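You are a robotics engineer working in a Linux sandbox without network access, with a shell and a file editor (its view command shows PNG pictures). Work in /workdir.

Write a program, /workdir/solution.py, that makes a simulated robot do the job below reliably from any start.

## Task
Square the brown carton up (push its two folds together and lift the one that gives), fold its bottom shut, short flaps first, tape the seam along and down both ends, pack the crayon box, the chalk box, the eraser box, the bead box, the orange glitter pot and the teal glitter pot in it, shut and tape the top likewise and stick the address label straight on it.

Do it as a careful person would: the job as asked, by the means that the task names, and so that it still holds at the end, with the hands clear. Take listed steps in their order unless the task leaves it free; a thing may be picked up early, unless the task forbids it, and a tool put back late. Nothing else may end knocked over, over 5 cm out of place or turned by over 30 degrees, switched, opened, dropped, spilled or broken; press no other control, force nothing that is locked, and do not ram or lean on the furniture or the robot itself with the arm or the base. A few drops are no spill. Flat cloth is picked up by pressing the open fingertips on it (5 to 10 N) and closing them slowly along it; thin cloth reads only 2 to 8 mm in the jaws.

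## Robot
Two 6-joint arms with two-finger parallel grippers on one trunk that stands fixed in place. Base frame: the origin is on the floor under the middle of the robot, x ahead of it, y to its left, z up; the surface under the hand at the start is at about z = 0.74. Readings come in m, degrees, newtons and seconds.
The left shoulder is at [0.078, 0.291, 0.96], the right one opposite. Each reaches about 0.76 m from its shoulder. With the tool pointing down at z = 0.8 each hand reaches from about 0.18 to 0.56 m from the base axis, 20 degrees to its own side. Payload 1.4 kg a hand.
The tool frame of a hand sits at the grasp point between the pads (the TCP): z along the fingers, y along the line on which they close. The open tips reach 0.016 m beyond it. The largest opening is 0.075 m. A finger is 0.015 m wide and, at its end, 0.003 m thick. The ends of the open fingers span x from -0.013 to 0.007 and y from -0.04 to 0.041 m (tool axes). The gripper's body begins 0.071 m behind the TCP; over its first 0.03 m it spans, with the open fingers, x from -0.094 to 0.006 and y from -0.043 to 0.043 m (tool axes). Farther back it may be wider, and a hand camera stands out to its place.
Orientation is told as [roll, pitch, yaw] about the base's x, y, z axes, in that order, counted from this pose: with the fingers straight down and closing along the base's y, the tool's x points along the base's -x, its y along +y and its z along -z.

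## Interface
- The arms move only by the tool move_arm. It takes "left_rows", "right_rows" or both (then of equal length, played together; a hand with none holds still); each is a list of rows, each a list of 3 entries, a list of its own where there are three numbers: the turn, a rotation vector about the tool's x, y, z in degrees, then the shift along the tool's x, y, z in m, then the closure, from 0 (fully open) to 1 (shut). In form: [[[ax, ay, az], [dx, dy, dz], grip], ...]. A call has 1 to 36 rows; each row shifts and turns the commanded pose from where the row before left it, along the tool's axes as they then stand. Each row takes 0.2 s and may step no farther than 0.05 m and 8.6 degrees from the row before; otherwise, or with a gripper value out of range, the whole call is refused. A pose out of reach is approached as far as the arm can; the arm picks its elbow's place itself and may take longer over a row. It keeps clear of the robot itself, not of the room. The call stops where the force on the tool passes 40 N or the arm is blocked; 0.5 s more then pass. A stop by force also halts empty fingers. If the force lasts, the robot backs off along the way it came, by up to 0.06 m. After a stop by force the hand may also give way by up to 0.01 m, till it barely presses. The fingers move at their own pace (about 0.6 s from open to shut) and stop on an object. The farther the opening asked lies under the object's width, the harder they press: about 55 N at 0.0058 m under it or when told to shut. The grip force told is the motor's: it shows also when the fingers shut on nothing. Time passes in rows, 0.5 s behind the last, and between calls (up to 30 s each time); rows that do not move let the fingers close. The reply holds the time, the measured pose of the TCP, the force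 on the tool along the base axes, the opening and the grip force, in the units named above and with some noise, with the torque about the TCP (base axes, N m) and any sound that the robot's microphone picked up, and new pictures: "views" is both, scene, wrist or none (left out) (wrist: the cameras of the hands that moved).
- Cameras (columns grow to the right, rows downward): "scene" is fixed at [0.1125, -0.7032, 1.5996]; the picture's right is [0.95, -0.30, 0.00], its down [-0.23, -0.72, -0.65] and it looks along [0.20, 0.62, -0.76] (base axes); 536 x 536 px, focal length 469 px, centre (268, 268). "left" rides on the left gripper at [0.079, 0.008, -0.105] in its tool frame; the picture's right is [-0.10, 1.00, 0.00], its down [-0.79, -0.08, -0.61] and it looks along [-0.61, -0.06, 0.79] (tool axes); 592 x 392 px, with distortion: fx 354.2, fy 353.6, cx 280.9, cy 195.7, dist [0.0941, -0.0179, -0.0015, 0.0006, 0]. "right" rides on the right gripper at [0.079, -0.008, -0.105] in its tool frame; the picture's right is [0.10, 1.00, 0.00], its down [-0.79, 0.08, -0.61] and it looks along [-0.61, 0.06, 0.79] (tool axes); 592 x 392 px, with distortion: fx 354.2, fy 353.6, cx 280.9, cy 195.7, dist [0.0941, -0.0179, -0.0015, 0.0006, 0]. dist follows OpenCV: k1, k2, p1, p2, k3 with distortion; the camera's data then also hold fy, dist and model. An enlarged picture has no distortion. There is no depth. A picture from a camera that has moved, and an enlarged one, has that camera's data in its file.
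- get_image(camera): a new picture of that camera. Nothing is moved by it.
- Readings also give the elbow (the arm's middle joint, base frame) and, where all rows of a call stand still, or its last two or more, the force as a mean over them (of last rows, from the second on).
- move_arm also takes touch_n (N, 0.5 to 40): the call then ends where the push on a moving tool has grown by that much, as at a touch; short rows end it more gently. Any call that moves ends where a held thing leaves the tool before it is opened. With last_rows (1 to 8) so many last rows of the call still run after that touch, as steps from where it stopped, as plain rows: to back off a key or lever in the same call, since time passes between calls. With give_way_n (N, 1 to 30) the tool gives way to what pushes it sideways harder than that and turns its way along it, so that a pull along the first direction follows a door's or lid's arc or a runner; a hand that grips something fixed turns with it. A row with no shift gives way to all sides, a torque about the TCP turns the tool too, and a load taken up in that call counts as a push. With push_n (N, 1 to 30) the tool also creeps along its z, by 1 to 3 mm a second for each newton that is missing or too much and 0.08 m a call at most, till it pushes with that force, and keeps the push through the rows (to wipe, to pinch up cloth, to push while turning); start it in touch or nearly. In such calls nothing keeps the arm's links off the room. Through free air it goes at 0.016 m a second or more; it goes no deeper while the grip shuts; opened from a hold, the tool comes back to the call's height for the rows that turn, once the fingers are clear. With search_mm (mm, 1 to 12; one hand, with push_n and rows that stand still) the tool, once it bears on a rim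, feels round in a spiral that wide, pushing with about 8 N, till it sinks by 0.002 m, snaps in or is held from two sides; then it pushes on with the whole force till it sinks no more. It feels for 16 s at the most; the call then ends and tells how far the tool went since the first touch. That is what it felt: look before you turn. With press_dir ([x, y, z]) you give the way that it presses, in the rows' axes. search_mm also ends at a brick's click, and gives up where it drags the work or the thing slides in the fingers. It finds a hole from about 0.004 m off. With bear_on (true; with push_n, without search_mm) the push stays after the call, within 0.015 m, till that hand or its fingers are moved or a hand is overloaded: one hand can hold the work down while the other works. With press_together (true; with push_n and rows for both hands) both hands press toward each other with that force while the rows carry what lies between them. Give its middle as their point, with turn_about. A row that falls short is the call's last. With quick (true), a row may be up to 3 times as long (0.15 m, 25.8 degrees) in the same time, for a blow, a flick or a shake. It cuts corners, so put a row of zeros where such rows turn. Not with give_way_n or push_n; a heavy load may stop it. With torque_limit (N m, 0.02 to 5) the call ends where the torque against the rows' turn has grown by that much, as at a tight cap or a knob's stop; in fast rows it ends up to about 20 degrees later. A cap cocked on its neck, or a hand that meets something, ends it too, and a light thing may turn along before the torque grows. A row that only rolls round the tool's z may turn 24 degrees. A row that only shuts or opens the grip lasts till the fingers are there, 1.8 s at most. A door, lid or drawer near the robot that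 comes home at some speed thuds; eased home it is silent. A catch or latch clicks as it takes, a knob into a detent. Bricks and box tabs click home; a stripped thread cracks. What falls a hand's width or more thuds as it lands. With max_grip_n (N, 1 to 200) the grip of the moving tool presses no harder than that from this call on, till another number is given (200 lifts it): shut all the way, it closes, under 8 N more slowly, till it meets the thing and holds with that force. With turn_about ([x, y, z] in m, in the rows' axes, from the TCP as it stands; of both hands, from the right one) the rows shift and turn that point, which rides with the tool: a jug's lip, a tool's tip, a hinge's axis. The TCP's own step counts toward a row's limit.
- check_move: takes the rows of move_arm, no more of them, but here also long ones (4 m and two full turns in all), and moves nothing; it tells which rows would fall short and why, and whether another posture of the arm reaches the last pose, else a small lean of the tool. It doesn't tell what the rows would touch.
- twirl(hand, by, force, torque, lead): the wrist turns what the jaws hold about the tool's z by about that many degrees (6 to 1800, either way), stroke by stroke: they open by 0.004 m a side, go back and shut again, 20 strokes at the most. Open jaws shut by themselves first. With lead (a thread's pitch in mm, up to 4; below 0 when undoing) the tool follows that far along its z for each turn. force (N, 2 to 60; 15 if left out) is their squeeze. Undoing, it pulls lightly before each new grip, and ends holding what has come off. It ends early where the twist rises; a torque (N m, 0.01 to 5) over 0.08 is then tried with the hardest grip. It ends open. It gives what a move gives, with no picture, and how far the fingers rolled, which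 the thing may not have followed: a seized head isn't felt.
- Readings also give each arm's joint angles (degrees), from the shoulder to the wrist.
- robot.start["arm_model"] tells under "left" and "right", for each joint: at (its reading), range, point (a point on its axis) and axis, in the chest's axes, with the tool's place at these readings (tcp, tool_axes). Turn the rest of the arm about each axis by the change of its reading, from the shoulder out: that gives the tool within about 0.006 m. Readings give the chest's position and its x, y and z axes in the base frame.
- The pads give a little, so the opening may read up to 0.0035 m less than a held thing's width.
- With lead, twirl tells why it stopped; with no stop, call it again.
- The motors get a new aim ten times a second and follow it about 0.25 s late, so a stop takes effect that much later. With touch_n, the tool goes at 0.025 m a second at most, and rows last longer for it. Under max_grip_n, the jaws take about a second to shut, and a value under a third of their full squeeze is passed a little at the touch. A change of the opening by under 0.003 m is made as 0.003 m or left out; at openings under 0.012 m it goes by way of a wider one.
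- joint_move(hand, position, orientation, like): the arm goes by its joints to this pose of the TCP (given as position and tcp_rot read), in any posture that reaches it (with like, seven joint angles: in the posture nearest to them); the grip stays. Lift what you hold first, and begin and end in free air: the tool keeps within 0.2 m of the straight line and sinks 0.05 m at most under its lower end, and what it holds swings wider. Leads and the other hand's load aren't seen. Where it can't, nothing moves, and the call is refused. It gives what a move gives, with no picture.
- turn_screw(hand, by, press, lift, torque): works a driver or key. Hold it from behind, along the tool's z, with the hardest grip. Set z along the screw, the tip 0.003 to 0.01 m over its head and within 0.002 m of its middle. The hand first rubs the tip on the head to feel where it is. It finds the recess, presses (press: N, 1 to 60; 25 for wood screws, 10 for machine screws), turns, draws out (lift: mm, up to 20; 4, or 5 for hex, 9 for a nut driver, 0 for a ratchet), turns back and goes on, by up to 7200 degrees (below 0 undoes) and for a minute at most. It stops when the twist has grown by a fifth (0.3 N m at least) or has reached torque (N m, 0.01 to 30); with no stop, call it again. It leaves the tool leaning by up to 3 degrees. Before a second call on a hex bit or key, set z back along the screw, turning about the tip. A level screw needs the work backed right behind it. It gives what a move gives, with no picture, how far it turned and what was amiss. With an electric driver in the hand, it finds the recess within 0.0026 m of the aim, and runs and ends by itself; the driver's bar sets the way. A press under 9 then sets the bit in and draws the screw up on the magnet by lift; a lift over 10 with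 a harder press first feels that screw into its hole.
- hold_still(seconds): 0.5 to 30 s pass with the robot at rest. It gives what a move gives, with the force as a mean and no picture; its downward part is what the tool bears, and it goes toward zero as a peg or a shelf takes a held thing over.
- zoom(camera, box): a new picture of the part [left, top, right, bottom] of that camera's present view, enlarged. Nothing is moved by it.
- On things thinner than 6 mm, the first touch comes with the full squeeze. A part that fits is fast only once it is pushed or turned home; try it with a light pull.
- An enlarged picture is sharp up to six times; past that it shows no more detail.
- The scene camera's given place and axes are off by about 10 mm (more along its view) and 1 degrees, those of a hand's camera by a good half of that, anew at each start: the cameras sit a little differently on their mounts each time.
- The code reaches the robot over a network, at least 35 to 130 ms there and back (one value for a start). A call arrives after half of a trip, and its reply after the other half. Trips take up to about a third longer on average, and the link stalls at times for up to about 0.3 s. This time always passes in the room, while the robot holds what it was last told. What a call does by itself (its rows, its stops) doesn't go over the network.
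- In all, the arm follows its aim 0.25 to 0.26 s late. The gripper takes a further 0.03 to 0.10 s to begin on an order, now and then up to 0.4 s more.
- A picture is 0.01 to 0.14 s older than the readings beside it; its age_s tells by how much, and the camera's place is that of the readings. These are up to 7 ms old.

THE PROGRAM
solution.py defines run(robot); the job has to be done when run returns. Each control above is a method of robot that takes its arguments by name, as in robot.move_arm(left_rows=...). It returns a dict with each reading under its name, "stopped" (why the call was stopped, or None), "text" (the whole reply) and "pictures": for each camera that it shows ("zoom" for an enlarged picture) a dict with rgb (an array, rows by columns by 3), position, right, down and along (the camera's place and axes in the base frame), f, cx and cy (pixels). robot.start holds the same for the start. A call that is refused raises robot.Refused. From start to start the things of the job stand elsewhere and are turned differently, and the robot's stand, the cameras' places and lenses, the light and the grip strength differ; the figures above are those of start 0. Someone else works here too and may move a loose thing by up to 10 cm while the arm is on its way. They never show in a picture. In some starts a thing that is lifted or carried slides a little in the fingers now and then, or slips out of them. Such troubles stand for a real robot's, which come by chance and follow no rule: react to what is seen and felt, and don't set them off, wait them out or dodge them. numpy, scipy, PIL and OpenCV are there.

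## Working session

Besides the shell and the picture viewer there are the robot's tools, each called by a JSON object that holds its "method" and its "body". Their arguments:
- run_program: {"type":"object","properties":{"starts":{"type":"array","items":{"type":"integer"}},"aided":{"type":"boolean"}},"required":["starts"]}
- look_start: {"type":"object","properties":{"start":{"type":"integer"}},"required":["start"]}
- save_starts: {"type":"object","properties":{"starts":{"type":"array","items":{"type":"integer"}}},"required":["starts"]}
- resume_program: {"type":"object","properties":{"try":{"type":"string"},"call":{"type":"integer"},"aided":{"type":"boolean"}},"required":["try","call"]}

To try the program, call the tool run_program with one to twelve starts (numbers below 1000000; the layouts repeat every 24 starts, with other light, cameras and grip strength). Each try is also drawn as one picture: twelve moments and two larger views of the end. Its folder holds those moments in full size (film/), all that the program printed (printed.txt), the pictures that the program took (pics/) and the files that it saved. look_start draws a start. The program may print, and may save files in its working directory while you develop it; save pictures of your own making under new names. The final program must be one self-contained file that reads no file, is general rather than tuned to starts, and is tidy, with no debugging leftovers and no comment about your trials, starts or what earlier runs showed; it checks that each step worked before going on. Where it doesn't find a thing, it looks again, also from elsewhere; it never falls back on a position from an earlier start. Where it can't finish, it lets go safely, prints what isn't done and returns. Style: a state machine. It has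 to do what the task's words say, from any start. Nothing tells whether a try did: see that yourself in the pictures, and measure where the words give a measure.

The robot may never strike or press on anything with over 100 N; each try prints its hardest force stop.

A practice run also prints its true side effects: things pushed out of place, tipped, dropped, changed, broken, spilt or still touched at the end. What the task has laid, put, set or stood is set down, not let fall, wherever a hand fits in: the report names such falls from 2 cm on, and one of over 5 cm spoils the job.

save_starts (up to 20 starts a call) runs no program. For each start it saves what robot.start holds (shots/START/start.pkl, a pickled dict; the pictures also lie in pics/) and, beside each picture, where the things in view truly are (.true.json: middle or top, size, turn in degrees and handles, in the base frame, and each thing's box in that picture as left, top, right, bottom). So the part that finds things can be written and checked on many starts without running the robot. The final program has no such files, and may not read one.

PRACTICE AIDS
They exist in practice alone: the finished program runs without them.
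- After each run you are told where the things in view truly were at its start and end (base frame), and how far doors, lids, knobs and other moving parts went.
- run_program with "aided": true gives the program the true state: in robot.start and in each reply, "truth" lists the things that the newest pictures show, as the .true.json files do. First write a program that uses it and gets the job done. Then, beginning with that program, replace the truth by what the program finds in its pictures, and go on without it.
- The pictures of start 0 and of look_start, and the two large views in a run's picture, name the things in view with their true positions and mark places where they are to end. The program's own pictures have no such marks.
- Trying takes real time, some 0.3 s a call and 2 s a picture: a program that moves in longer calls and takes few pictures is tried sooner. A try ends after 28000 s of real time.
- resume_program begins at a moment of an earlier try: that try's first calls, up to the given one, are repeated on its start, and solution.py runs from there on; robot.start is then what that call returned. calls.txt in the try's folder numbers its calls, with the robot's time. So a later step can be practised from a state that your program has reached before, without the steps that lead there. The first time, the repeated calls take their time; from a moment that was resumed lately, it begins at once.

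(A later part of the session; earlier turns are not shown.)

```bash
cd /workdir && sed -n 1,240p src/b_arm.py
```

```text
# ---------------------------------------------------------------- the arms

DOWN = np.diag([-1.0, 1.0, -1.0])
TIP = vec(-0.003, 0, 0.016)
WIDEST = 0.075
LIMITS = vec((-148, 173), (-88, 118), (2, 175), (-88, 88), (2, 178), (-118, 118))
FRICTION = vec(0.25, 1.05, 0.9, 1.05, 0.95, 0.9)
WIND_UP = 0.075
STIFFNESS = np.radians(vec(80, 80, 80, 10, 10, 10))

# An arm's errors: joint zeros, shift and tilt of its foot, sag of four joints under their load,
# shift and tilt of its camera. The usual values, and how far they may lie from them.
USUAL_ERRORS = vec(0, 0, .3, 1.2, .8, 0, .006, 0, 0, 0, -.8, 0, .06, .04, .45, .9, 0, 0, 0, 0, 0, 0)
ERROR_SPREAD = vec(.3, .8, .6, 1.5, 1.5, 6, .006, .005, .005, .5, .6, .3, .06, .08, .2, .4,
                   .005, .005, .005, .45, .45, .45)

# Balls that cover the hand, in the tool's axes: x, y, z, radius.
FINGER_BALLS = vec((-.003, .002, .008, .008), (-.002, .004, -.008, .008), (-.017, .004, -.009, .008),
                   (-.005, .008, -.026, .011), (-.029, .007, -.028, .011), (-.008, .012, -.05, .014),
                   (-.042, .011, -.045, .013), (-.063, .011, -.055, .012), (-.082, .011, -.061, .011))
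TIP_BALLS = [9, 10, 11, 18, 19, 20]
PALM_BALLS = vec(*[(x, y, -.086, .017) for x in (-.009, -.044, -.079) for y in (-.031, 0, .031)],
                 (-.044, 0, -.125, .036), (-.082, 0, -.118, .018), (.018, 0, -.122, .011),
                 (.046, 0, -.12, .011), (.082, 0, -.116, .021))


def chain(hand, q):
    """Tool places, tool axes, points along the links and joint loads for rows of joint angles."""
    s = SIDE[hand]
    q = np.atleast_2d(q)[:, :, None]
    out = cos(q[:, 0]) * X - s * sin(q[:, 0]) * Y
    across = np.cross(Z, out)

    def pitched(angle):
        return cos(angle) * out - sin(angle) * Z, sin(angle) * out + cos(angle) * Z

    shoulder = vec(.06, .3 * s, .96) + .02 * out
    elbow = shoulder + .264 * pitched(q[:, 1])[1]
    ahead, above = pitched(q[:, 1] + q[:, 2] - 90)
    wrist = elbow + .245 * ahead + .06 * above
    link, up = pitched(q[:, 1] + q[:, 2] + q[:, 3] - 90)
    knuckle = wrist + .074 * link
    swing, roll = s * (q[:, 4] - 90), -s * q[:, 5]
    z = cos(swing) * link + sin(swing) * across
    side = cos(swing) * across - sin(swing) * link
    x = sin(roll) * side - cos(roll) * up
    p = knuckle + .1663 * z + .044 * x
    masses = [(1, 1.47, (shoulder + elbow) / 2), (2, .98, (elbow + wrist) / 2),
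              (3, .47, .3 * wrist + .7 * knuckle), (4, 1.0, knuckle + .052 * z)]
    joints = [(1, shoulder, across), (2, elbow, across), (3, wrist, across), (4, knuckle, s * up)]
    loads = [sum((np.cross(middle - at, -9.81 * mass * Z) * axis).sum(1)
                 for link_number, mass, middle in masses if link_number >= number)
             for number, at, axis in joints]
    links = [shoulder, elbow, elbow + .06 * above, wrist, knuckle, knuckle + .055 * up]
    return p, np.stack([x, np.cross(z, x), z], -1), np.stack(links, 1), np.stack(loads, 1)


def joint_angles(hand, pose):
    """The joint angles (elbow up) of one or many tool poses; beyond reach the elbow leaves its range."""
    s = SIDE[hand]
    x, z = pose.R[..., 0], pose.R[..., 2]
    knuckle = pose.p - .1663 * z - .044 * x - vec(.06, .3 * s, .96)
    out = unit(knuckle * vec(1, 1, 0))
    across = np.cross(Z, out)
    link = unit(z - dot(z, across)[..., None] * across)
    wrist = knuckle - .074 * link - .02 * out
    upper, fore = .264, np.hypot(.245, .06)
    span = (dot(wrist, wrist) - upper ** 2 - fore ** 2) / (2 * upper * fore)
    bend = np.degrees(np.arccos(np.clip(span, -1, 1)))
    q2 = angle_of(wrist[..., 2], dot(wrist, out)) - angle_of(upper + fore * cos(bend), fore * sin(bend))
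    q3 = bend + angle_of(.245, .06) - 100 * np.maximum(span - 1, 0)
    q4 = wrap(angle_of(dot(link, out), -link[..., 2]) - q2 - q3 + 90)
    q5 = 90 + s * angle_of(dot(z, link), dot(z, across))
    under = np.cross(across, link)
    q6 = -s * angle_of(dot(under, x), dot(np.cross(under, x), z))
    return np.stack([-s * angle_of(out[..., 0], out[..., 1]), q2, q3, q4, q5, q6], -1)


def levers(hand, q, point):
    """Joint torques (rows) for a newton along each base axis (columns) at a point of the tool."""
    p, R, _, _ = chain(hand, q + .01 * np.vstack([np.zeros(6), np.eye(6)]))
    places = p + R @ point
    return (places[1:] - places[0]) / np.radians(.01)


def room_in_joints(q):
    """Degrees left to the nearest joint stop, to a straight or folded elbow or to a locked wrist."""
    q = np.asarray(q)
    stops = np.minimum(q - LIMITS[:, 0], LIMITS[:, 1] - q).min(-1)
    return np.min([stops, (q[..., 2] - 24) / 2, 162 - q[..., 2], 78 - np.abs(q[..., 4] - 90)], 0)


def foot_error(hand, errors):
    foot, tilt = vec(.06, .3 * SIDE[hand], .919), from_rotvec(errors[9:12])
    return Pose(foot - tilt @ foot + errors[6:9], tilt)


def joint_errors(hand, q, errors):
    return errors[:6] + np.pad(errors[12:16] * chain(hand, q)[3], ((0, 0), (1, 1)))


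def true_chain(hand, q, errors):
    """Where the tool and the links really are at these motor angles."""
    p, R, links, _ = chain(hand, q + joint_errors(hand, q, errors))
    foot = foot_error(hand, errors)
    return foot @ p, foot.R @ R, foot @ links


def read_pose(reply, hand):
    turn = Rotation.from_euler("xyz", reply[hand + "_tcp_rot"], degrees=True).as_matrix()
    return Pose(np.array(reply[hand + "_position"], float), turn @ DOWN)


def pointing(toward, tilt, roll=0.0):
    """Tool axes: straight down, then tilted so that the fingers point toward a heading, then rolled."""
    return rot(Z, toward) @ rot(Y, -tilt) @ DOWN @ rot(Z, roll)


def tip_at(point, R):
    """The tool pose that puts the middle between the fingertips at a point."""
    return Pose(np.asarray(point, float) - R @ TIP, R)


def drawn_back(pose, distance):
    return pose.shifted(-distance * pose.R[:, 2])


def closure(width):
    return float(np.clip(1 - width / WIDEST, 0, 1))


class Arm:
    """One arm: its calibration, its last readings and what it was last told."""

    def __init__(self, hand, reply):
        self.hand = hand
        self.errors = USUAL_ERRORS.copy()
        self.sent = read_pose(reply, hand)
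        self.aim = joint_angles(hand, self.sent)
        self.lead = self.bias = np.zeros(6)
        self.force = np.zeros(3)
        self.carry()
        self.read(reply)
        self.astray = True
        self.grip = closure(self.width)
        picture = reply["pictures"][hand]
        self.mount = self.sent.inverse() @ Camera(picture).pose

    def read(self, reply):
        self.q = joint_angles(self.hand, read_pose(reply, self.hand))
        self.width, self.joints = reply[self.hand + "_gripper_width"], list(reply[self.hand + "_joint angles"])

    def carry(self, held=None, balls=np.zeros((0, 4)), weight=0.0, weight_at=np.zeros(3)):
        """Note what the hand holds: its frame in the tool's axes, balls that cover it and its weight."""
        frame = BASE if held is None else held
        self.held, self.load = held, np.c_[frame @ balls[:, :3], balls[:, 3]]
        self.weight, self.weight_at, self.presses_at = weight, frame @ weight_at, TIP

    @property
    def pinching(self):
        return self.grip == 1 and self.width > .0012

    def pose_at(self, q):
        p, R, _ = true_chain(self.hand, q, self.errors)
        return Pose(p[0], R[0])

    @property
    def strain(self):
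        """How far each motor is behind its command."""
        return self.aim + self.lead + self.bias - self.q

    def bias_for(self, q, force):
        """How far beyond these angles the soft motors must be sent to bear the load and press."""
        if not self.weight and not force.any():
            return np.zeros(6)
        return (levers(self.hand, q, self.presses_at) @ force
                + levers(self.hand, q, self.weight_at)[:, 2] * self.weight) / STIFFNESS

    def force_for(self, deflection):
        """The force at the pressing point that best explains so much give in the motors."""
        per_newton = levers(self.hand, self.q, self.presses_at) / STIFFNESS[:, None]
        return np.linalg.lstsq(per_newton / FRICTION[:, None], deflection / FRICTION, rcond=None)[0]

    @property
    def felt(self):
        """The force with which the hand presses."""
        return self.force_for(self.strain - self.bias_for(self.q, np.zeros(3)))

    @property
    def wanting(self):
        """The further force that would bring the hand to its aim."""
        return self.force_for(self.aim - self.q + WIND_UP * self.strain)

    @property
    def pose(self):
        return self.pose_at(self.q - WIND_UP * self.strain)

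    @property
    def aimed(self):
        return self.pose_at(self.aim)

    @property
    def tip(self):
        return self.pose @ TIP

    @property
    def lag(self):
        return self.tip - self.aimed @ TIP

    def angles(self, pose):
        """The motor angles that really bring the tool to a pose, or to each of a stack of poses."""
        foot = foot_error(self.hand, self.errors).inverse()
        q = joint_angles(self.hand, Pose(foot @ pose.p, foot.R @ pose.R))
        return q - joint_errors(self.hand, q.reshape(-1, 6), self.errors).reshape(q.shape)

    def room(self, *poses):
        return float(room_in_joints(self.angles(stack(poses))).min())

    def in_joints(self, rows):
        """Rows of (pose, grip, force) with motor angles for the poses. The arm stops short of poses just beyond its reach."""
        q, reached, least = self.aim, self.aimed, min(-3, room_in_joints(self.aim) - 1)
        for pose, grip, force in rows:
            if self.room(pose) > least:
                q, reached = self.angles(pose), pose
            elif norm(pose.p - reached.p) > .03:
                raise Trouble(f"the {self.hand} arm cannot reach")
            yield q, grip, force

    def balls(self, q, width=None):
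        """Middles (rows by balls by 3) and radii of balls that cover the arm and its load."""
        p, R, links = true_chain(self.hand, q, self.errors)
        finger = FINGER_BALLS + vec(0, (self.width if width is None else width) / 2, 0, 0)
        tool = np.vstack([finger, finger * vec(1, -1, 1, 1), PALM_BALLS, self.load])
        spots = [(0, 1, .5, .05), (0, 1, .8, .05), (1, 2, .3, .06), (2, 3, .25, .04), (2, 3, .5, .04),
                 (2, 3, .75, .04), (2, 3, 1, .045), (3, 4, 1, .038), (4, 5, 1, .04)]
        along = np.stack([links[:, a] + part * (links[:, b] - links[:, a]) for a, b, part, _ in spots], 1)
        middles = np.concatenate([along, p[:, None] + np.einsum("nij,kj->nki", R, tool[:, :3])], 1)
        return middles, np.r_[[spot[3] for spot in spots], tool[:, 3]]
```

```bash
cd /workdir/dev && python3 - <<'EOF'
from off import *
LAY=pickle.load(open('/workdir/tmp/layouts.pkl','rb'))
for n in (1,11,15,17):
    pl,tb,fl=LAY[n]; print(n,'table',tb.round(2).tolist(),'flat',fl[0].round(3))
    for k,v in pl.items():
        P=Pose(*v); print('   ',k,P.p[:2],round(P.yaw),'rad %.3f'%norm(P.p[:2]-vec(.06,.3)))
EOF
cd ..; grep -n "orange\|== pack\|== make" runs/134_start65/log.txt | head -40
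```

```text
1 table [[1.0, 0.5199999809265137], [0.9900000095367432, 0.5400000214576721], [0.9800000190734863, 0.5600000023841858], [0.9599999785423279, 0.5600000023841858], [0.9200000166893005, 0.5799999833106995], [0.8899999856948853, 0.5799999833106995], [0.7799999713897705, 0.5899999737739563], [0.3199999928474426, 0.5799999833106995], [0.27000001072883606, 0.5799999833106995], [0.25999999046325684, 0.5699999928474426], [0.25999999046325684, 0.5600000023841858], [0.25999999046325684, -0.6000000238418579], [0.25999999046325684, -0.6200000047683716], [0.27000001072883606, -0.6200000047683716], [0.41999998688697815, -0.699999988079071], [0.46000000834465027, -0.7200000286102295], [0.47999998927116394, -0.7200000286102295], [0.5199999809265137, -0.75], [0.5600000023841858, -0.7599999904632568], [0.800000011920929, -0.7599999904632568], [0.8100000023841858, -0.75], [0.8199999928474426, -0.7300000190734863], [0.8399999737739563, -0.6700000166893005], [0.9300000071525574, -0.46000000834465027], [0.949999988079071, -0.41999998688697815], [0.9599999785423279, -0.4000000059604645], [1.0, 0.14000000059604645]] flat [ 0.506 -0.03   0.74 ]
    crayon box [0.404 0.368] -170 rad 0.351
    chalk box [0.745 0.254] -130 rad 0.687
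    eraser box [0.515 0.347] -71 rad 0.457
    bead box [0.466 0.203] 23 rad 0.417
    orange glitter pot [0.365 0.236] -97 rad 0.312
    teal glitter pot [0.307 0.358] 37 rad 0.254
    gun [ 0.483 -0.25 ] -2 rad 0.694
    feeder [ 0.484 -0.483] 4 rad 0.890
    card [ 0.715 -0.078] -3 rad 0.757
11 table [[1.100000023841858, 0.2800000011920929], [1.090000033378601, 0.28999999165534973], [0.8899999856948853, 0.5], [0.8500000238418579, 0.5400000214576721], [0.8399999737739563, 0.5400000214576721], [0.800000011920929, 0.5799999833106995], [0.46000000834465027, 0.5799999833106995], [0.4399999976158142, 0.5799999833106995], [0.41999998688697815, 0.5600000023841858], [0.4000000059604645, 0.5400000214576721], [0.3799999952316284, 0.5199999809265137], [0.36000001430511475, 0.5], [0.3499999940395355, -0.6000000238418579], [0.3499999940395355, -0.7300000190734863], [0.36000001430511475, -0.7400000095367432], [0.3799999952316284, -0.7599999904632568], [0.41999998688697815, -0.7599999904632568], [0.6800000071525574, -0.7599999904632568], [0.6899999976158142, -0.7599999904632568], [0.7099999785423279, -0.7400000095367432], [0.9399999976158142, -0.5600000023841858], [1.0499999523162842, -0.4699999988079071], [1.0800000429153442, -0.44999998807907104], [1.100000023841858, -0.4399999976158142]] flat [ 0.502 -0.047  0.74 ]
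    crayon box [0.52  0.219] -169 rad 0.467
    chalk box [0.577 0.345] 80 rad 0.519
    eraser box [0.742 0.299] -5 rad 0.682
    bead box [0.739 0.138] -77 rad 0.698
    orange glitter pot [0.4   0.392] 123 rad 0.352
    teal glitter pot [0.654 0.186] 140 rad 0.605
    gun [ 0.583 -0.297] 13 rad 0.794
    feeder [ 0.608 -0.517] 29 rad 0.984
    card [ 0.843 -0.072] -6 rad 0.867
15 table [[1.0700000524520874, -0.3199999928474426], [1.059999942779541, 0.2800000011920929], [1.0499999523162842, 0.6000000238418579], [1.0399999618530273, 0.6200000047683716], [0.9100000262260437, 0.6200000047683716], [0.8500000238418579, 0.6200000047683716], [0.4000000059604645, 0.6200000047683716], [0.33000001311302185, 0.5600000023841858], [0.3199999928474426, 0.5600000023841858], [0.3199999928474426, 0.550000011920929], [0.3199999928474426, -0.41999998688697815], [0.3199999928474426, -0.6399999856948853], [0.3199999928474426, -0.6399999856948853], [0.3400000035762787, -0.6600000262260437], [0.3499999940395355, -0.6600000262260437], [0.5899999737739563, -0.7200000286102295], [0.6299999952316284, -0.7300000190734863], [0.8999999761581421, -0.7400000095367432], [1.0399999618530273, -0.7400000095367432], [1.0700000524520874, -0.7200000286102295]] flat [0.513 0.029 0.74 ]
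    crayon box [0.431 0.292] 148 rad 0.371
    chalk box [0.42  0.403] 29 rad 0.374
    eraser box [0.698 0.063] -58 rad 0.681
    bead box [0.679 0.424] -85 rad 0.631
    orange glitter pot [0.713 0.181] -163 rad 0.664
    teal glitter pot [0.614 0.332] 126 rad 0.555
    gun [ 0.527 -0.244] 1 rad 0.717
    feeder [ 0.467 -0.446] -20 rad 0.850
    card [ 0.785 -0.018] -2 rad 0.792
17 table [[1.1299999952316284, -0.20000000298023224], [1.1200000047683716, 0.49000000953674316], [1.100000023841858, 0.5], [1.0800000429153442, 0.5199999809265137], [0.7400000095367432, 0.7200000286102295], [0.7300000190734863, 0.7200000286102295], [0.47999998927116394, 0.7200000286102295], [0.38999998569488525, 0.7200000286102295], [0.3799999952316284, 0.699999988079071], [0.3799999952316284, 0.3199999928474426], [0.3799999952316284, -0.5], [0.38999998569488525, -0.5699999928474426], [0.41999998688697815, -0.6000000238418579], [0.41999998688697815, -0.6000000238418579], [0.44999998807907104, -0.6200000047683716], [0.8500000238418579, -0.6200000047683716], [0.8600000143051147, -0.6100000143051147], [0.8999999761581421, -0.5699999928474426], [0.9800000190734863, -0.46000000834465027], [1.0199999809265137, -0.4000000059604645], [1.1200000047683716, -0.25999999046325684], [1.1299999952316284, -0.23999999463558197]] flat [0.49  0.077 0.74 ]
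    crayon box [0.633 0.484] -71 rad 0.602
    chalk box [0.479 0.43 ] 157 rad 0.439
    eraser box [0.731 0.28 ] -61 rad 0.671
    bead box [0.498 0.554] 47 rad 0.506
    orange glitter pot [0.759 0.502] -142 rad 0.728
    teal glitter pot [0.58  0.362] -72 rad 0.524
    gun [ 0.601 -0.207] 2 rad 0.741
    feeder [ 0.518 -0.378] 25 rad 0.818
    card [0.854 0.167] -6 rad 0.805
15:   #94 orange glitter pot (763,499) 0 o0.76 c1.64 s1.00 err (4,-3) 0
25:== make_room #116 t174 wall 206
30:== make_room #136 t203 wall 234
200:== pack #427 t854 wall 1112
210:== pack #448 t896 wall 1141
215:== pack #458 t905 wall 1150
222:end #463 t912 wall 1156 ['pack the crayon box', 'pack the chalk box', 'pack the eraser box', 'pack the bead box', 'pack the orange glitter pot', 'pack the teal glitter pot', 'fold the top shut and tape it', 'stick the label on', 'put the tape gun back']
```

```bash
cd /workdir; for f in runs/13[0-4]_*/log.txt runs/11[5-6]*/log.txt; do grep -A4 "  grip .*" $f | grep -B0 -A4 "  grip" | awk -v f=$f '/  grip/{g=$0} /shut/{print f, g, $0}' ; done | sed -e 's/runs.//; s/.log.txt//; s/Grip(turn=//; s/along=[^,]*, //; s/height=[^,]*, //; s/np.float64//g' | grep -v "skew=0, lean=0" | cut -c1-190 | head -40; sed -n 200,222p runs/134_start65/log.txt | cut -c1-220
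```

```text
134_start56   grip bead box True 0, tilt=50, skew=-12, lean=0) 13 #660 t1263 shut l (633,466,751) e(2,-1,-1) r(0,-1,0) f(2,2,-4) w39 F5 L(14,11,-19)
134_start65   grip crayon box True 0, tilt=42, skew=-24, lean=-12) 12 #440 t884 shut l (627,512,756) e(2,1,5) r(0,-1,0) f(0,1,-2) w56 F5 L(21,-7,9)
116_start14   grip eraser box True 0, tilt=46, skew=-24, lean=-6) 11 #438 t838 shut l (650,295,750) e(5,-1,-2) r(0,-1,0) f(0,0,-1) w45 F10 L(25,-7,-11)
116_start14   grip bead box True 0, tilt=42, skew=6, lean=0) 12 #479 t923 shut l (641,525,750) e(1,0,-2) r(0,0,0) f(2,1,-3) w39 F4 L(20,9,-13)
== pack #427 t854 wall 1112
  grip crayon box True Grip(turn=0, along=np.float64(0.026), height=np.float64(0.0106), tilt=42, skew=-24, lean=-12) 12
  grip crayon box True Grip(turn=0, along=np.float64(0.026), height=np.float64(0.0106), tilt=42, skew=-24, lean=-12) 12
   #432 crayon box (634,486) 109 o0.43 c1.48 s0.32 err (1,2) 0
#440 t884 shut l (627,512,756) e(2,1,5) r(0,-1,0) f(0,1,-2) w56 F5 L(21,-7,9)
  #441 t886 move_arm !! stopped in row 5 (left hand): the held thing left the tool; the commanded pose is now the measured one stopped in row 5 (left hand): the held thing left the tool; the commanded pose is now the mea
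#442 t888 trouble l (625,510,807) e(-1,-1,-4) r(0,1,0) f(-1,0,0) w5 F4 L(-10,-9,10) | r (129,-605,935) e(-2,-3,1) r(0,0,0) f(0,1,0) w74 F0 L(10,-9,10)
   #443 trouble   in (475,-46,748) 140.0
TROUBLE pack the crayon box is not held @pack:3003>take:2834
== centre #448 t896 wall 1141
== pack #448 t896 wall 1141
   #452 crayon box (624,486) 95 o0.47 c1.58 s1.00 err (3,-3) -1
  grip crayon box True Grip(turn=0, along=np.float64(0.026), height=np.float64(0.0088), tilt=42, skew=-18, lean=-6) 12
  grip crayon box True Grip(turn=0, along=np.float64(0.026), height=np.float64(0.0088), tilt=42, skew=-18, lean=-6) 12
   #458 crayon box (665,547) 93 o0.61 c1.66 s1.15 err (2,3) 0
== pack #458 t905 wall 1150
  grip crayon box True Grip(turn=0, along=np.float64(0.026), height=np.float64(0.0106), tilt=50, skew=-24, lean=-12) 11
  grip crayon box True Grip(turn=0, along=np.float64(0.026), height=np.float64(0.0106), tilt=50, skew=-24, lean=-12) 11
#458 t905 trouble l (620,512,805) e(-1,0,-3) r(0,0,0) f(1,1,-1) w75 F9 L(-9,1,-4) | r (129,-605,935) e(-2,-3,1) r(0,0,0) f(0,1,0) w74 F1 L(10,-9,10)
   #459 trouble   in (475,-46,748) 140.0
TROUBLE pack the left arm cannot reach @pack:3003>take:2825>travel:888
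== centre #463 t912 wall 1156
end #463 t912 wall 1156 ['pack the crayon box', 'pack the chalk box', 'pack the eraser box', 'pack the bead box', 'pack the orange glitter pot', 'pack the teal glitter pot', 'fold the top shut and tape it', 'stick the la
```

```bash
cd /workdir; cat > tmp/e1.py <<'EOF'
exec(open('dev/ed.py').read())
# --- lookout at several distances
between('d_body','    def lookout(self','    def view(self','''    def lookout(self, hand, target, distance, side=Z):
        """The tool pose from which a hand's camera sees a target, from as near and as much from one side as the arm easily gets."""
        arm, views = self.arms[hand], []
        for farther in (0, .25, .5, .8):
            poses = self.viewpoint(hand, target, distance * (1 + farther), ATTITUDES)
            rooms = self.ease(hand, poses, self.outlines, partner=self.other(hand).q)
            costs = (crowding(rooms[:, None], 28) + 300 * ATTITUDES @ self.eye(hand).R @ SIGHT @ unit(side)
                     + .15 * np.abs(arm.angles(poses) - arm.aim).sum(1) + 500 * farther)
            views.append((costs.min(), Pose(poses.p[costs.argmin()], poses.R[costs.argmin()])))
        return min(views, key=lambda view: view[0])[1]

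''')
# --- grips
sub('g5_pack','for skew in range(-30, 31, 6) for lean in range(-12, 13, 6)]','for skew in range(-24, 25, 6) for lean in (-6, 0, 6)]')
sub('g5_pack','''def release(body, pose):''','''def draw_in(body, name, place):
    """Press a fingertip on a thing that lies too far off for a good grip, and drag it nearer."""
    good, inward = GOODS[name], unit((body.left.foot - place.p) * vec(1, 1, 0))
    around = [getattr(thing, "hull", thing) for key, thing in body.things.items() if key != name]
    shift = max((.07 * rot(Z, swing) @ inward for swing in (0, -15, 15, -30, 30, -45, 45)),
                key=lambda shift: min(gap(solid(good, place.shifted(shift)), around), .012))
    parts = np.linspace(0, 1, 6)
    spots = place.p + good.size[2] * Z - .008 * inward + parts[:, None] * shift
    R = body.attitude("left", spots[::5], around, [[TABLE_TOP, solid(good, place.shifted(by))] for by in (0, shift)], [body.right.q])
    body.approach("left", tip_at(spots[0] + .02 * Z, R), 1, 0)
    body.move(left=[tip_at(spots[0], R), -4 * Z], speed=.04); arms("on", ["left"])
    body.bear("left", [(tip_at(spot, R), -4 * Z) for spot in spots[1:]], vec(.6, .6, 0))
    body.move(left=[FREE, body.left.aimed.shifted(.04 * Z)], speed=.08)
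    return place.shifted(shift)


def release(body, pose):''')
sub('b_arm','''        self.hand = hand
        self.errors''','''        self.hand, self.foot = hand, vec(.06, .3 * SIDE[hand], .919)
        self.errors''')
between('h_job','    def take(self, name','    def put_aside','''    def take(self, name, to_pack):
        """Look at one of the goods closely and take it up; tell whether the jaws hold it."""
        body, eyes = self.body, self.eyes
        body.travel("left", body.lookout("left", eyes.places[name].p, .2), 0)
        if not eyes.confirm(name, "left"):
            return False
        place = eyes.places[name]
        grip, room = best_grip(body, name, place, to_pack)
        if room < 4:
            if not to_pack:
                eyes.note(name, draw_in(body, name, place))
            return False
        over_good(body, name, place, grip)
        if eyes.gone(name, "left"):
            return False
        self.in_hand = name
        if not pick(body, name, place, grip):
            raise Trouble(f"the {name} is not held")
        return True

''')
sub('h_job','if self.in_hand and body.left.width > .02:','if body.left.held is not None and body.left.width > .02:')
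between('h_job','    def pack(self):','    def lean(self)','''    def pack(self):
        body, eyes = self.body, self.eyes
        body.park("right")
        name = next(name for name, step in PACK.items() if step in self.todo)
        if name in body.things or not eyes.seek(name):
            to_pack = best_grip(body, name, eyes.places[name], True)[1] > 6
            if not self.take(name, to_pack):
                return "pack"
            if not to_pack:
                self.put_aside()
                return "pack"
            put_in(body, self.carton, name)
            self.see_carton(spread=.006, turn=3) if False else None
        else:
            body.travel("left", body.lookout("left", self.carton.pose.p, .3), 0)
        if eyes.in_carton(name, self.carton):
            self.done(PACK[name])
        self.see_carton(spread=.006, turn=3); inside_view(self)
        return "centre"

'''.replace('''            self.see_carton(spread=.006, turn=3) if False else None
''',''))
sub('h_job','''        self.eyes.note(self.in_hand, place)
        self.in_hand = None
''','''        self.eyes.note(self.in_hand, place)
''')
sub('h_job','''            self.put_aside()
        self.in_hand = None
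''','''            self.put_aside()
''')
sub('g7_see','''    def flat(self, guess=None):''','''    def gone(self, name, hand):
        """Whether bare table shows where one of the goods has just been seen."""
        layers = layers_at(LOOKS[name], self.places[name])
        cameras = [self.body.picture(hand), self.beside_carton(name, self.body.look(self.places[name].p, .12))]
        views = views_of(cameras, layers[0][0], .01, [LOOKS[name].layers[0][0]])
        within = np.concatenate([view.evidence_round(layers)[0] for view in views]); log("   gone?", len(within), np.round((within == -1).sum() / max(len(within), 1), 2))
        return (within == -1).sum() > .35 * len(within) + 50

    def flat(self, guess=None):''')
sub('g7_see','tuple(np.clip(carton.upper + x[4:], -40, 100)), carton.lower)','tuple(np.clip(carton.upper + x[4:], -40, 100).round(2)), carton.lower)')
sub('g7_see','fit.own > .7 and fit.contrast > 1.3 else guess','fit.own > .7 and fit.contrast > 1.2 else guess')
between('g7_see','def tape_on(camera','def is_sure','''def across_the_seam(camera, carton, points):
    """Colours at points of the carton's seam (middle row) and on bare board to both sides, and which are seen."""
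    return camera.colours(carton.pose @ (points + vec(-.052, 0, .052)[:, None, None] * Y))


def tape_on_lid(camera, carton):
    """The part of the seam that shows tape, which from above is less blue than the board."""
    points = vec(*[(x, y, HINGE_HEIGHT[LEFT] + SKIN) for x in np.linspace(-.095, .095, 20) for y in (-.006, .006)])
    colours, seen = across_the_seam(camera, carton, points)
    blue = colours[..., 2] / (colours[..., 0] + 1)
    beside = np.where(seen, blue, 9)[::2].min(0)
    seen = seen[1] & (beside < 9)
    return (blue[1] < beside - .09)[seen].mean() if seen.mean() > .3 else np.nan


def tape_on_end(camera, carton, end):
    """The same for an end wall, where the tape has another hue than the board, or gleams."""
    points = vec(*[(end * END, y, HINGE_HEIGHT[LEFT] - z) for y in np.linspace(-.012, .012, 5) for z in (.012, .017, .022)])
    colours, seen = across_the_seam(camera, carton, points)
    shades, seen = np.log(colours + 5), seen.all(0)
    red, green, blue = (shades[1] - shades[::2].mean(0)).T
    unlike = np.abs(green - red) / .05 + np.abs(blue - red) / .2 + red.clip(0) / .15
    return (unlike > 1.5)[seen].mean() if seen.mean() > .3 else np.nan


''')
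EOF
python3 tmp/e1.py; grep -n "tape_on\|foot" src/*.py | grep -v "self.foot\|foot_" | head -20; cat dev/ev.py; ls runs/134_start49 | grep -i "review\|ck_" | tr '\n' ' '; grep -n "review" -A6 runs/134_start49/log.txt | cut -c1-200 | head -40
```

```text
src/b_arm.py:12:# An arm's errors: joint zeros, shift and tilt of its foot, sag of four joints under their load,
src/b_arm.py:95:    foot, tilt = vec(.06, .3 * SIDE[hand], .919), from_rotvec(errors[9:12])
src/b_arm.py:96:    return Pose(foot - tilt @ foot + errors[6:9], tilt)
src/b_arm.py:107:    return foot @ p, foot.R @ R, foot @ links
src/b_arm.py:214:        q = joint_angles(self.hand, Pose(foot @ pose.p, foot.R @ pose.R))
src/g2_flaps.py:208:        body, footed = self.body, self.body.right.force.any()
src/g2_flaps.py:209:        if not footed:
src/g2_flaps.py:214:        if footed:
src/g5_pack.py:104:    good, inward = GOODS[name], unit((body.left.foot - place.p) * vec(1, 1, 0))
src/g7_see.py:247:def tape_on_lid(camera, carton):
src/g7_see.py:257:def tape_on_end(camera, carton, end):
src/g7_see.py:402:        parts = [tape_on_lid(body.look(carton.pose.p + .04 * Z, .15), carton)]
src/g7_see.py:405:            parts.append(tape_on_end(camera, carton, end))
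src/g7_see.py:435:                upright = fit is fits[0] and not tape_on_lid(cameras[0], fit.found) > .5; log("  tape on lid", tape_on_lid(cameras[0], fit.found))
# refit carton dumps: python3 ev.py RUNGLOB STATEGLOB ; prints old and new fit with the truth
from data import *
from off import _unpack
from multiprocessing import Pool
import re,collections
def tr(d):
    T={n[13:]:t for n,t in d['truth'].items() if n.startswith('brown carton') and t['call']>=d['call']-8 and 'now' in t}
    return T
def one(key):
    fs=G[key]; L=[load(f) for f in fs]; cams=[c for c,_ in L]; d=L[0][1]
    if not d.get('doubt') and 'turn' in key[2]: return None
    g=_unpack(d['guess']); old=_unpack(d['found']); doubt=dict(_unpack(d['doubt']))
    if old is None or old.pose.R[2,2]<.5: return None
    if key[2] in('fold','tape') and len(cams)==2 and 'spread' not in doubt: doubt.update(spread=.011,turn=4)
    f=locate_carton(cams,g,**doubt); F=f.found
    if F is None: return None
    T=tr(d); end='bottom' if g.lower==OPEN else 'top'
    names=[('left','right','front','back'),('right','left','front','back')][0]
    t=[T.get('%s %s flap'%(w,end),{}).get('now',np.nan) for w in names]
    return key,len(cams),ints(1000*(F.pose.p-old.pose.p)[:2]),round(F.pose.yaw-old.pose.yaw),ints(old.upper),ints(F.upper),np.round(t),'o%.2f c%.2f'%f[1:3]
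G=collections.defaultdict(list)
for f in sorted(glob.glob('/workdir/runs/%s/d*.pkl'%sys.argv[1])):
    m=re.search(r'runs/(\w+)/d(\d+)_(\w+?)(\d)\.pkl',f)
    if m and re.fullmatch(sys.argv[2],m[3]): G[(m[1],m[2],m[3])].append(f)
if __name__=='__main__':
    with Pool(2) as p:
        for r in p.imap(one,list(G)):
            if r: print(*r[0],*r[1:],flush=True)
ck_0000_find_carton.pkl ck_0014_calibrate.pkl ck_0084_survey.pkl ck_0089_shift_gun.pkl ck_0110_make_room.pkl ck_0133_make_room.pkl ck_0156_make_room.pkl ck_0157_place_flat.pkl ck_0178_place_flat.pkl ck_0179_square.pkl ck_0194_stand_up.pkl ck_0205_true_up.pkl ck_0221_crease.pkl ck_0236_crease.pkl ck_0237_centre.pkl ck_0237_fold.pkl ck_0302_tape.pkl ck_0352_review.pkl ck_0361_centre.pkl ck_0377_centre.pkl ck_0377_fold.pkl ck_0420_review.pkl ck_0429_check_tape.pkl ck_0448_centre.pkl ck_0448_tape.pkl ck_0520_check_tape.pkl ck_0530_turn.pkl ck_0559_turn.pkl ck_0578_turn.pkl ck_0607_turn.pkl ck_0629_turn.pkl ck_0654_turn.pkl ck_0689_centre.pkl ck_0689_pack.pkl ck_0746_centre.pkl ck_0746_pack.pkl ck_0749_centre.pkl d0361_review0.pkl d0361_review1.pkl d0361_review2.pkl d0429_review0.pkl d0429_review1.pkl d0429_review2.pkl d0430_check_tape0.pkl d0448_check_tape0.pkl d0448_check_tape1.pkl d0448_check_tape2.pkl d0521_check_tape0.pkl s0361_review0.jpg s0361_review1.jpg s0361_review2.jpg s0429_review0.jpg s0429_review1.jpg s0429_review2.jpg s0430_check_tape0.jpg s0448_check_tape0.jpg s0448_check_tape1.jpg s0448_check_tape2.jpg s0521_check_tape0.jpg 148:== review #352 t624 wall 837
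149-   #361 carton (470,-34,861) -46 th90 (9,64,90,27) o0.91 c1.58 s2.76 |  Kb:90 Fb:90 Lb:90 Kw:92 Lw:88 in (473,-32,901) -46.0
150-== centre #361 t644 wall 879
151-  attitudes (18,18,18) (-15,-85,-50) (-15,-85,-50)
152-  attitudes (24,22,21) (66,56,-50) (66,56,-50)
153-  slide 3 of 3 (-50,80,-15,-50,-80,-15) (131,128,126)
154-#371 t684 clamp l (487,54,837) e(-7,-3,-10) r(0,2,0) f(-6,-5,2) w0 F15 L(-10,9,-10) | r (372,-56,839) e(-6,-4,-7) r(-1,1,0) f(14,12,-8) w0 F11 L(10,-9,10)
--
187:== review #420 t772 wall 1027
188-   #429 carton (471,-50,861) -35 th86 (88,87,91,94) o0.95 c1.81 s2.90 |  Kb:90 Fb:90 Lb:90 Rb:90 Kw:92 Lw:88 in (472,-47,901) -35.0
189-== check_tape #429 t794 wall 1058
190-   #430 carton (471,-49,861) -35 th86 (90,90,90,90) o0.95 c1.92 s1.00 |  in (472,-47,901) -35.0
191-  tape seen [0.42 0.   1.  ]
192-   #448 carton (471,-49,861) -35 th86 (88,87,92,94) o0.95 c1.80 s2.88 |  Kb:90 Fb:90 Lb:90 Rb:90 Kw:92 Lw:88 in (472,-47,901) -35.0
193-== centre #448 t853 wall 1118
```

```bash
cd /workdir; cat src/*.py > tmp/lib.py; cd dev; python3 - <<'EOF'
from data import *
from off import _unpack
for pre in ('d0361_review','d0429_review','d0448_check_tape'):
    L=[load('/workdir/runs/134_start49/%s%d.pkl'%(pre,k)) for k in range(3)]; cams=[c for c,_ in L]; d=L[0][1]
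    g=_unpack(d['guess']); doubt=dict(_unpack(d['doubt']))
    for gg,db in ((g,doubt),(g._replace(upper=SHUT),doubt),(g._replace(upper=SHUT),{**doubt,'bend':(0,)*4})):
        f=locate_carton(cams,gg,**db); print(pre,np.round(f.found.upper),'o%.3f c%.3f'%f[1:3],'%.3f'%(f.own*f.contrast), tape_on_lid(cams[0],f.found))
EOF
cd ..; python3 dev/mont.py tmp/m.png 3 .8 runs/134_start49/s0361_review*.jpg
```

```text
d0361_review [ 9. 65. 90. 28.] o0.893 c1.659 1.481 0.4
d0361_review [85. 85. 18. 91.] o0.935 c1.682 1.572 0.4
d0361_review [90. 90. 90. 90.] o0.948 c1.692 1.604 0.4
d0429_review [88. 88. 90. 93.] o0.947 c1.768 1.675 0.425
d0429_review [88. 86. 91. 90.] o0.951 c1.776 1.689 0.425
d0429_review [90. 90. 90. 90.] o0.951 c1.778 1.691 0.425
d0448_check_tape [88. 88. 92. 94.] o0.949 c1.769 1.678 0.425
d0448_check_tape [84. 86. 90. 89.] o0.950 c1.777 1.688 0.4
d0448_check_tape [90. 90. 90. 90.] o0.951 c1.776 1.689 0.4
```

View /workdir/tmp/m.png

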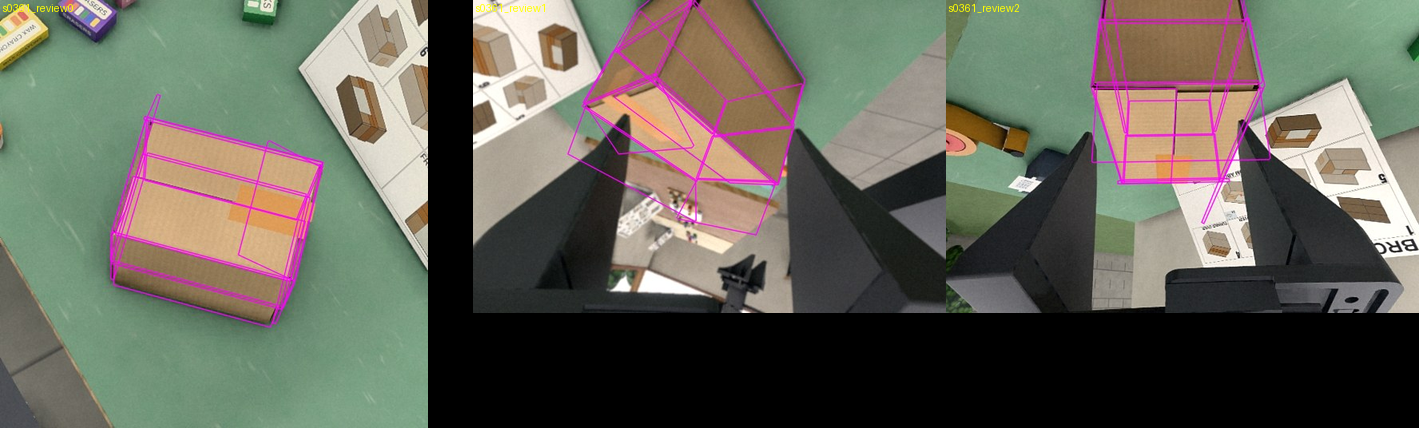

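```bash
cd /workdir; cat > tmp/e2.py <<'EOF'
exec(open('dev/ed.py').read())
sub('g7_see','''    return judged(views, varied(x), [panel_corners(varied(x))])
''','''    rivals = [varied(x)] + [varied(x)._replace(upper=SHUT)] * (min(bend) > 20)
    return max((judged(views, rival, [panel_corners(rival)]) for rival in rivals), key=merit)
''')
sub('g7_see','''class View:
''','''def merit(fit):
    return fit.own * fit.contrast


class View:
''')
sub('g7_see','key=lambda fit: fit.own * fit.contrast * min(','key=lambda fit: merit(fit) * min(')
sub('g7_see','key=lambda fit: fit.own * fit.contrast)','key=merit)',0)
sub('g7_see','if fit.own > .88 and fit.contrast > 1.55:','if fit.own > .85 and fit.contrast > 1.4 and abs(merit(fits[0]) - merit(fits[1])) > .15:')
between('h_job','    def pack(self):','    def lean(self)','''    def pack(self):
        body, eyes = self.body, self.eyes
        body.park("right")
        name = next(name for name, step in PACK.items() if step in self.todo)
        if name not in body.things and eyes.seek(name):
            body.travel("left", body.lookout("left", self.carton.pose.p, .3), 0)
            if not eyes.in_carton(name, self.carton):
                raise Trouble(f"the {name} is not to be seen")
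            self.done(PACK[name])
            return "centre"
        to_pack = best_grip(body, name, eyes.places[name], True)[1] > 6
        if not self.take(name, to_pack):
            return "pack"
        if not to_pack:
            self.put_aside()
            return "pack"
        put_in(body, self.carton, name)
        if eyes.in_carton(name, self.carton) or eyes.seek(name):
            self.done(PACK[name])
        self.see_carton(spread=.006, turn=3); inside_view(self)
        return "centre"

''')
sub('h_job','max(x - .47, 0), -38)','max(x - .47, 0), -37)')
sub('h_job','self.work.pose, .018, 7)','self.work.pose, .018, 5.5)')
sub('h_job','''        self.carton = self.see_carton(bend=(0,) * 4)._replace(upper=SHUT)
        if self.eyes.tape_missing(self.carton):
            self.see_flaps()
            return "centre"
''','''        if self.eyes.tape_missing(self.see_carton(bend=(0,) * 4)):
            self.see_flaps()
            return "centre"
''')
sub('h_job','"turn": 10, "pack": 8}','"turn": 10, "pack": 12}')
EOF
python3 tmp/e2.py; for s in 53 67; do grep -n -B3 -A12 "== square" runs/134_start$s/log.txt | cut -c1-260 | head -32; done; grep -h "pressed" runs/134_*/log.txt | cut -c1-200
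```

```text
35-== make_room #159 t235 wall 270
36-== place_flat #160 t237 wall 271
37-   #161 flat (441,81) -110.1
38:== square #161 t237 wall 272
39-   #164 flat (441,81) -110.1
40-  #169 t252 move_arm !! stopped in row 4 (right hand): the force on the tool passed its limit at 40 N (the readings are from after the stop); the commanded pose is now the measured one stopped in row 4 (right hand): the force on the tool passed its limit at
41-#169 t252 trouble l (508,267,742) e(0,0,0) r(0,0,0) f(0,0,0) w0 F1 L(0,0,0) | r (368,-110,746) e(0,0,0) r(0,0,0) f(0,0,0) w12 F4 L(0,0,0)
42-   #170 trouble T(441,91,711) -20 tilt90  Kw:178 Lw:2 in (425,164,818) -110.0
43-TROUBLE square stopped in row 4 (right hand): the force on the tool passed its limit at 40 N (the readings are from @square:2876>pop:1359>move:690>play:641
44-== stand_up #179 t268 wall 299
45-   #180 carton (440,78,744) -110 th2 (-6,2,9,-1) o0.96 c1.77 s1.00 |  in (425,164,818) -110.0
46-== place_flat #180 t268 wall 323
47-   #181 flat (441,81) -110.1
48:== square #181 t268 wall 329
49-   #184 flat (441,81) -110.1
50-#189 t294 pressed 369.8 l (499,252,742) e(-6,-4,-1) r(-1,1,0) f(-6,-19,0) w0 F21 L(-10,9,-10) | r (379,-98,745) e(3,-3,2) r(0,0,-1) f(9,22,-6) w13 F24 L(13,-9,-17)
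51-#190 t296 lifted 370.0 l (499,252,742) e(-6,-4,-1) r(-1,1,0) f(-6,-19,0) w0 F20 L(-10,9,-10) | r (379,-97,765) e(2,-4,-5) r(1,-1,0) f(5,20,-3) w13 F22 L(-10,-9,10)
52-#191 t297 lifted 368.8 l (499,252,742) e(-6,-3,-1) r(-1,1,0) f(-6,-19,0) w0 F20 L(-10,9,-10) | r (380,-95,779) e(2,-4,-2) r(1,-1,0) f(6,20,-3) w13 F23 L(-10,-9,10)
53-#192 t298 lifted 364.3 l (499,252,742) e(-6,-3,-1) r(-1,1,0) f(-6,-19,0) w0 F20 L(-10,9,-10) | r (383,-89,798) e(4,0,6) r(1,-1,0) f(6,20,-3) w13 F23 L(-10,-9,10)
54-#194 at 126 l (485,205,751) e(-4,-6,-1) r1 f(-1,0,3) w0 | r (441,86,870) e(0,5,4) r1 f(1,2,-5) w0 T(462,141,812) -22 tilt90  Kw:51 Lw:129 Rw:129 in (408,110,825) -110.0
55-#197 opened l (505,251,821) e(-1,-6,-1) r2 f(-1,0,-1) w0 | r (387,-67,953) e(1,2,-3) r0 f(-2,-3,3) w0 T(433,69,805) -20 tilt90  Kw:117 Lw:63 Rw:63 in (408,118,818) -109.0
56-== stand_up #197 t309 wall 366
57-   #199 carton (437,75,812) -110 th65 (-1,-1,11,-10) o0.98 c1.80 s1.00 |  Kw:117 Lw:63 in (408,118,818) -109.0
58-  stand (35, 0, -1, 45, np.float64(-0.05204978702478763)) 10
59-#205 pinched l (459,90,958) e(1,1,0) r0 f(3,-3,-3) w2 T(480,59,857) 52 tilt61  Kb:-6 Kw:117 Lw:63 Rw:63 in (463,101,883) -110.0
60-#207 stood l (-32,72,79) e(-2,-1,6) r1 f(6,1,-6) w2 T(464,-55,861) -47  Kw:115 Lw:65 Rw:65 in (444,-30,901) -39.0
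55-#201 t286 drag l (451,148,750) e(-5,1,-2) r(0,1,0) f(0,0,-3) w0 F9 L(12,-9,10) | r (403,-149,754) e(-1,-1,2) r(0,-1,0) f(1,0,-6) w0 F9 L(10,-9,10)
56-== place_flat #204 t298 wall 365
57-   #205 flat (426,2) -99.1
58:== square #205 t298 wall 366
59-   #208 flat (426,2) -99.1
60-  #213 t314 move_arm !! stopped in row 8 (right hand): the force on the tool passed its limit at 40 N (the readings are from after the stop); the commanded pose is now the measured one stopped in row 8 (right hand): the force on the tool passed its limit at
61-#213 t314 trouble l (451,174,743) e(0,0,0) r(0,0,0) f(0,0,0) w0 F3 L(0,0,0) | r (396,-190,744) e(0,0,0) r(0,0,0) f(0,0,0) w12 F1 L(0,0,0)
62-   #214 trouble T(422,1,750) -20 tilt87  Kw:178 Lw:2 Rw:2 in (394,74,819) -99.0
63-TROUBLE square stopped in row 8 (right hand): the force on the tool passed its limit at 40 N (the readings are from @square:2876>pop:1359>move:690>play:641
64-== stand_up #222 t328 wall 391
65-   #223 carton (422,-1,744) -98 th2 (-3,2,7,-1) o0.97 c1.94 s1.00 |  in (390,75,818) -98.0
66-== place_flat #223 t328 wall 400
67-   #224 flat (422,-4) -98.0
68:== square #224 t328 wall 406
69-   #227 flat (422,-4) -98.0
70-#230 t351 pressed 367.0 l (444,165,743) e(-3,-13,2) r(-2,0,-1) f(-2,-17,1) w0 F19 L(-7,9,-17) | r (394,-199,744) e(-2,-8,1) r(-1,1,-1) f(5,26,-8) w14 F24 L(13,-2,-22)
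71-#231 t352 lifted 366.4 l (445,169,742) e(-3,-9,1) r(-2,0,0) f(-2,-18,0) w0 F19 L(-7,9,-17) | r (397,-194,766) e(1,-5,-4) r(1,0,0) f(2,22,-4) w13 F22 L(-10,-9,10)
72-#232 t354 lifted 365.0 l (445,169,742) e(-3,-9,1) r(-2,0,0) f(-2,-18,0) w0 F19 L(-7,9,-17) | r (398,-191,780) e(1,-4,-1) r(1,0,0) f(2,22,-5) w13 F22 L(-10,-9,10)
73-#233 t354 lifted 362.1 l (445,170,742) e(-3,-8,1) r(-1,0,0) f(-2,-19,0) w0 F19 L(-7,9,-17) | r (399,-185,796) e(2,-2,4) r(1,0,0) f(2,22,-4) w14 F21 L(-10,-9,10)
74-#235 at 126 l (439,126,749) e(-2,-4,-1) r0 f(-1,1,3) w0 | r (418,0,869) e(-4,4,3) r1 f(2,3,-5) w0 T(426,61,811) -10 tilt90  Kw:52 Lw:128 Rw:128 in (380,21,824) -99.0
75-#238 opened l (448,175,814) e(0,-4,-6) r1 f(-1,1,0) w0 | r (401,-163,951) e(1,0,-5) r1 f(-1,-1,2) w0 T(417,-18,806) -19 tilt88  Kw:118 Lw:62 Rw:62
76-== stand_up #238 t365 wall 437
77-   #240 carton (417,-12,811) -99 th64 (0,7,10,17) o0.98 c1.97 s1.00 |  Kw:118 Lw:62
78-  stand (35, 0, -1, 30, np.float64(-0.05416753697304136)) 9
79-#245 pinched l (434,6,955) e(-1,0,-1) r0 f(5,-3,-4) w3 T(461,-22,855) 60 tilt60  Kb:-6 Kw:118 Lw:62 Rw:62 in (437,20,883) -99.0
80-#247 stood l (-31,70,79) e(-2,2,6) r0 f(3,0,-4) w3 T(467,-52,862) -46  Kw:115 Lw:65 Rw:65 in (447,-28,902) -38.0
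#212 t330 pressed 366.9 l (370,162,743) e(0,-1,2) r(0,0,0) f(6,-17,-2) w0 F18 L(12,-9,-10) | r (453,-196,748) e(-4,4,4) r(-1,0,1) f(-3,15,0) w11 F19 L(-10,9,-10)
#187 t294 pressed 363.4 l (435,164,740) e(0,-5,0) r(0,0,0) f(5,-15,0) w0 F17 L(18,-9,-10) | r (534,-185,748) e(-4,4,3) r(0,1,0) f(-4,16,-1) w11 F17 L(-10,9,-10)
#189 t294 pressed 369.8 l (499,252,742) e(-6,-4,-1) r(-1,1,0) f(-6,-19,0) w0 F21 L(-10,9,-10) | r (379,-98,745) e(3,-3,2) r(0,0,-1) f(9,22,-6) w13 F24 L(13,-9,-17)
#140 t209 pressed 367.0 l (544,234,743) e(-5,1,0) r(1,1,0) f(-2,-17,-2) w0 F20 L(-10,13,-10) | r (472,-126,743) e(2,7,0) r(0,-1,0) f(3,14,1) w11 F16 L(10,-9,-10)
#168 t250 pressed 369.2 l (509,258,742) e(-4,-12,-1) r(-2,1,-1) f(-7,-13,2) w0 F19 L(-10,9,-10) | r (362,-80,743) e(-6,-7,0) r(-1,2,-1) f(8,21,-10) w10 F22 L(14,-9,10)
#150 t215 pressed 361.8 l (488,119,743) e(-6,-15,2) r(-1,1,-1) f(0,-15,0) w0 F16 L(12,1,-10) | r (493,-243,746) e(1,-4,2) r(-1,0,0) f(2,19,-4) w11 F19 L(-3,9,-16)
#146 t223 pressed 364.0 l (454,239,743) e(-5,-15,2) r(-2,1,-1) f(3,-14,1) w0 F16 L(0,9,-10) | r (520,-119,748) e(-2,-5,3) r(0,1,-1) f(-1,21,-8) w11 F20 L(7,16,-10)
#230 t351 pressed 367.0 l (444,165,743) e(-3,-13,2) r(-2,0,-1) f(-2,-17,1) w0 F19 L(-7,9,-17) | r (394,-199,744) e(-2,-8,1) r(-1,1,-1) f(5,26,-8) w14 F24 L(13,-2,-22)
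```

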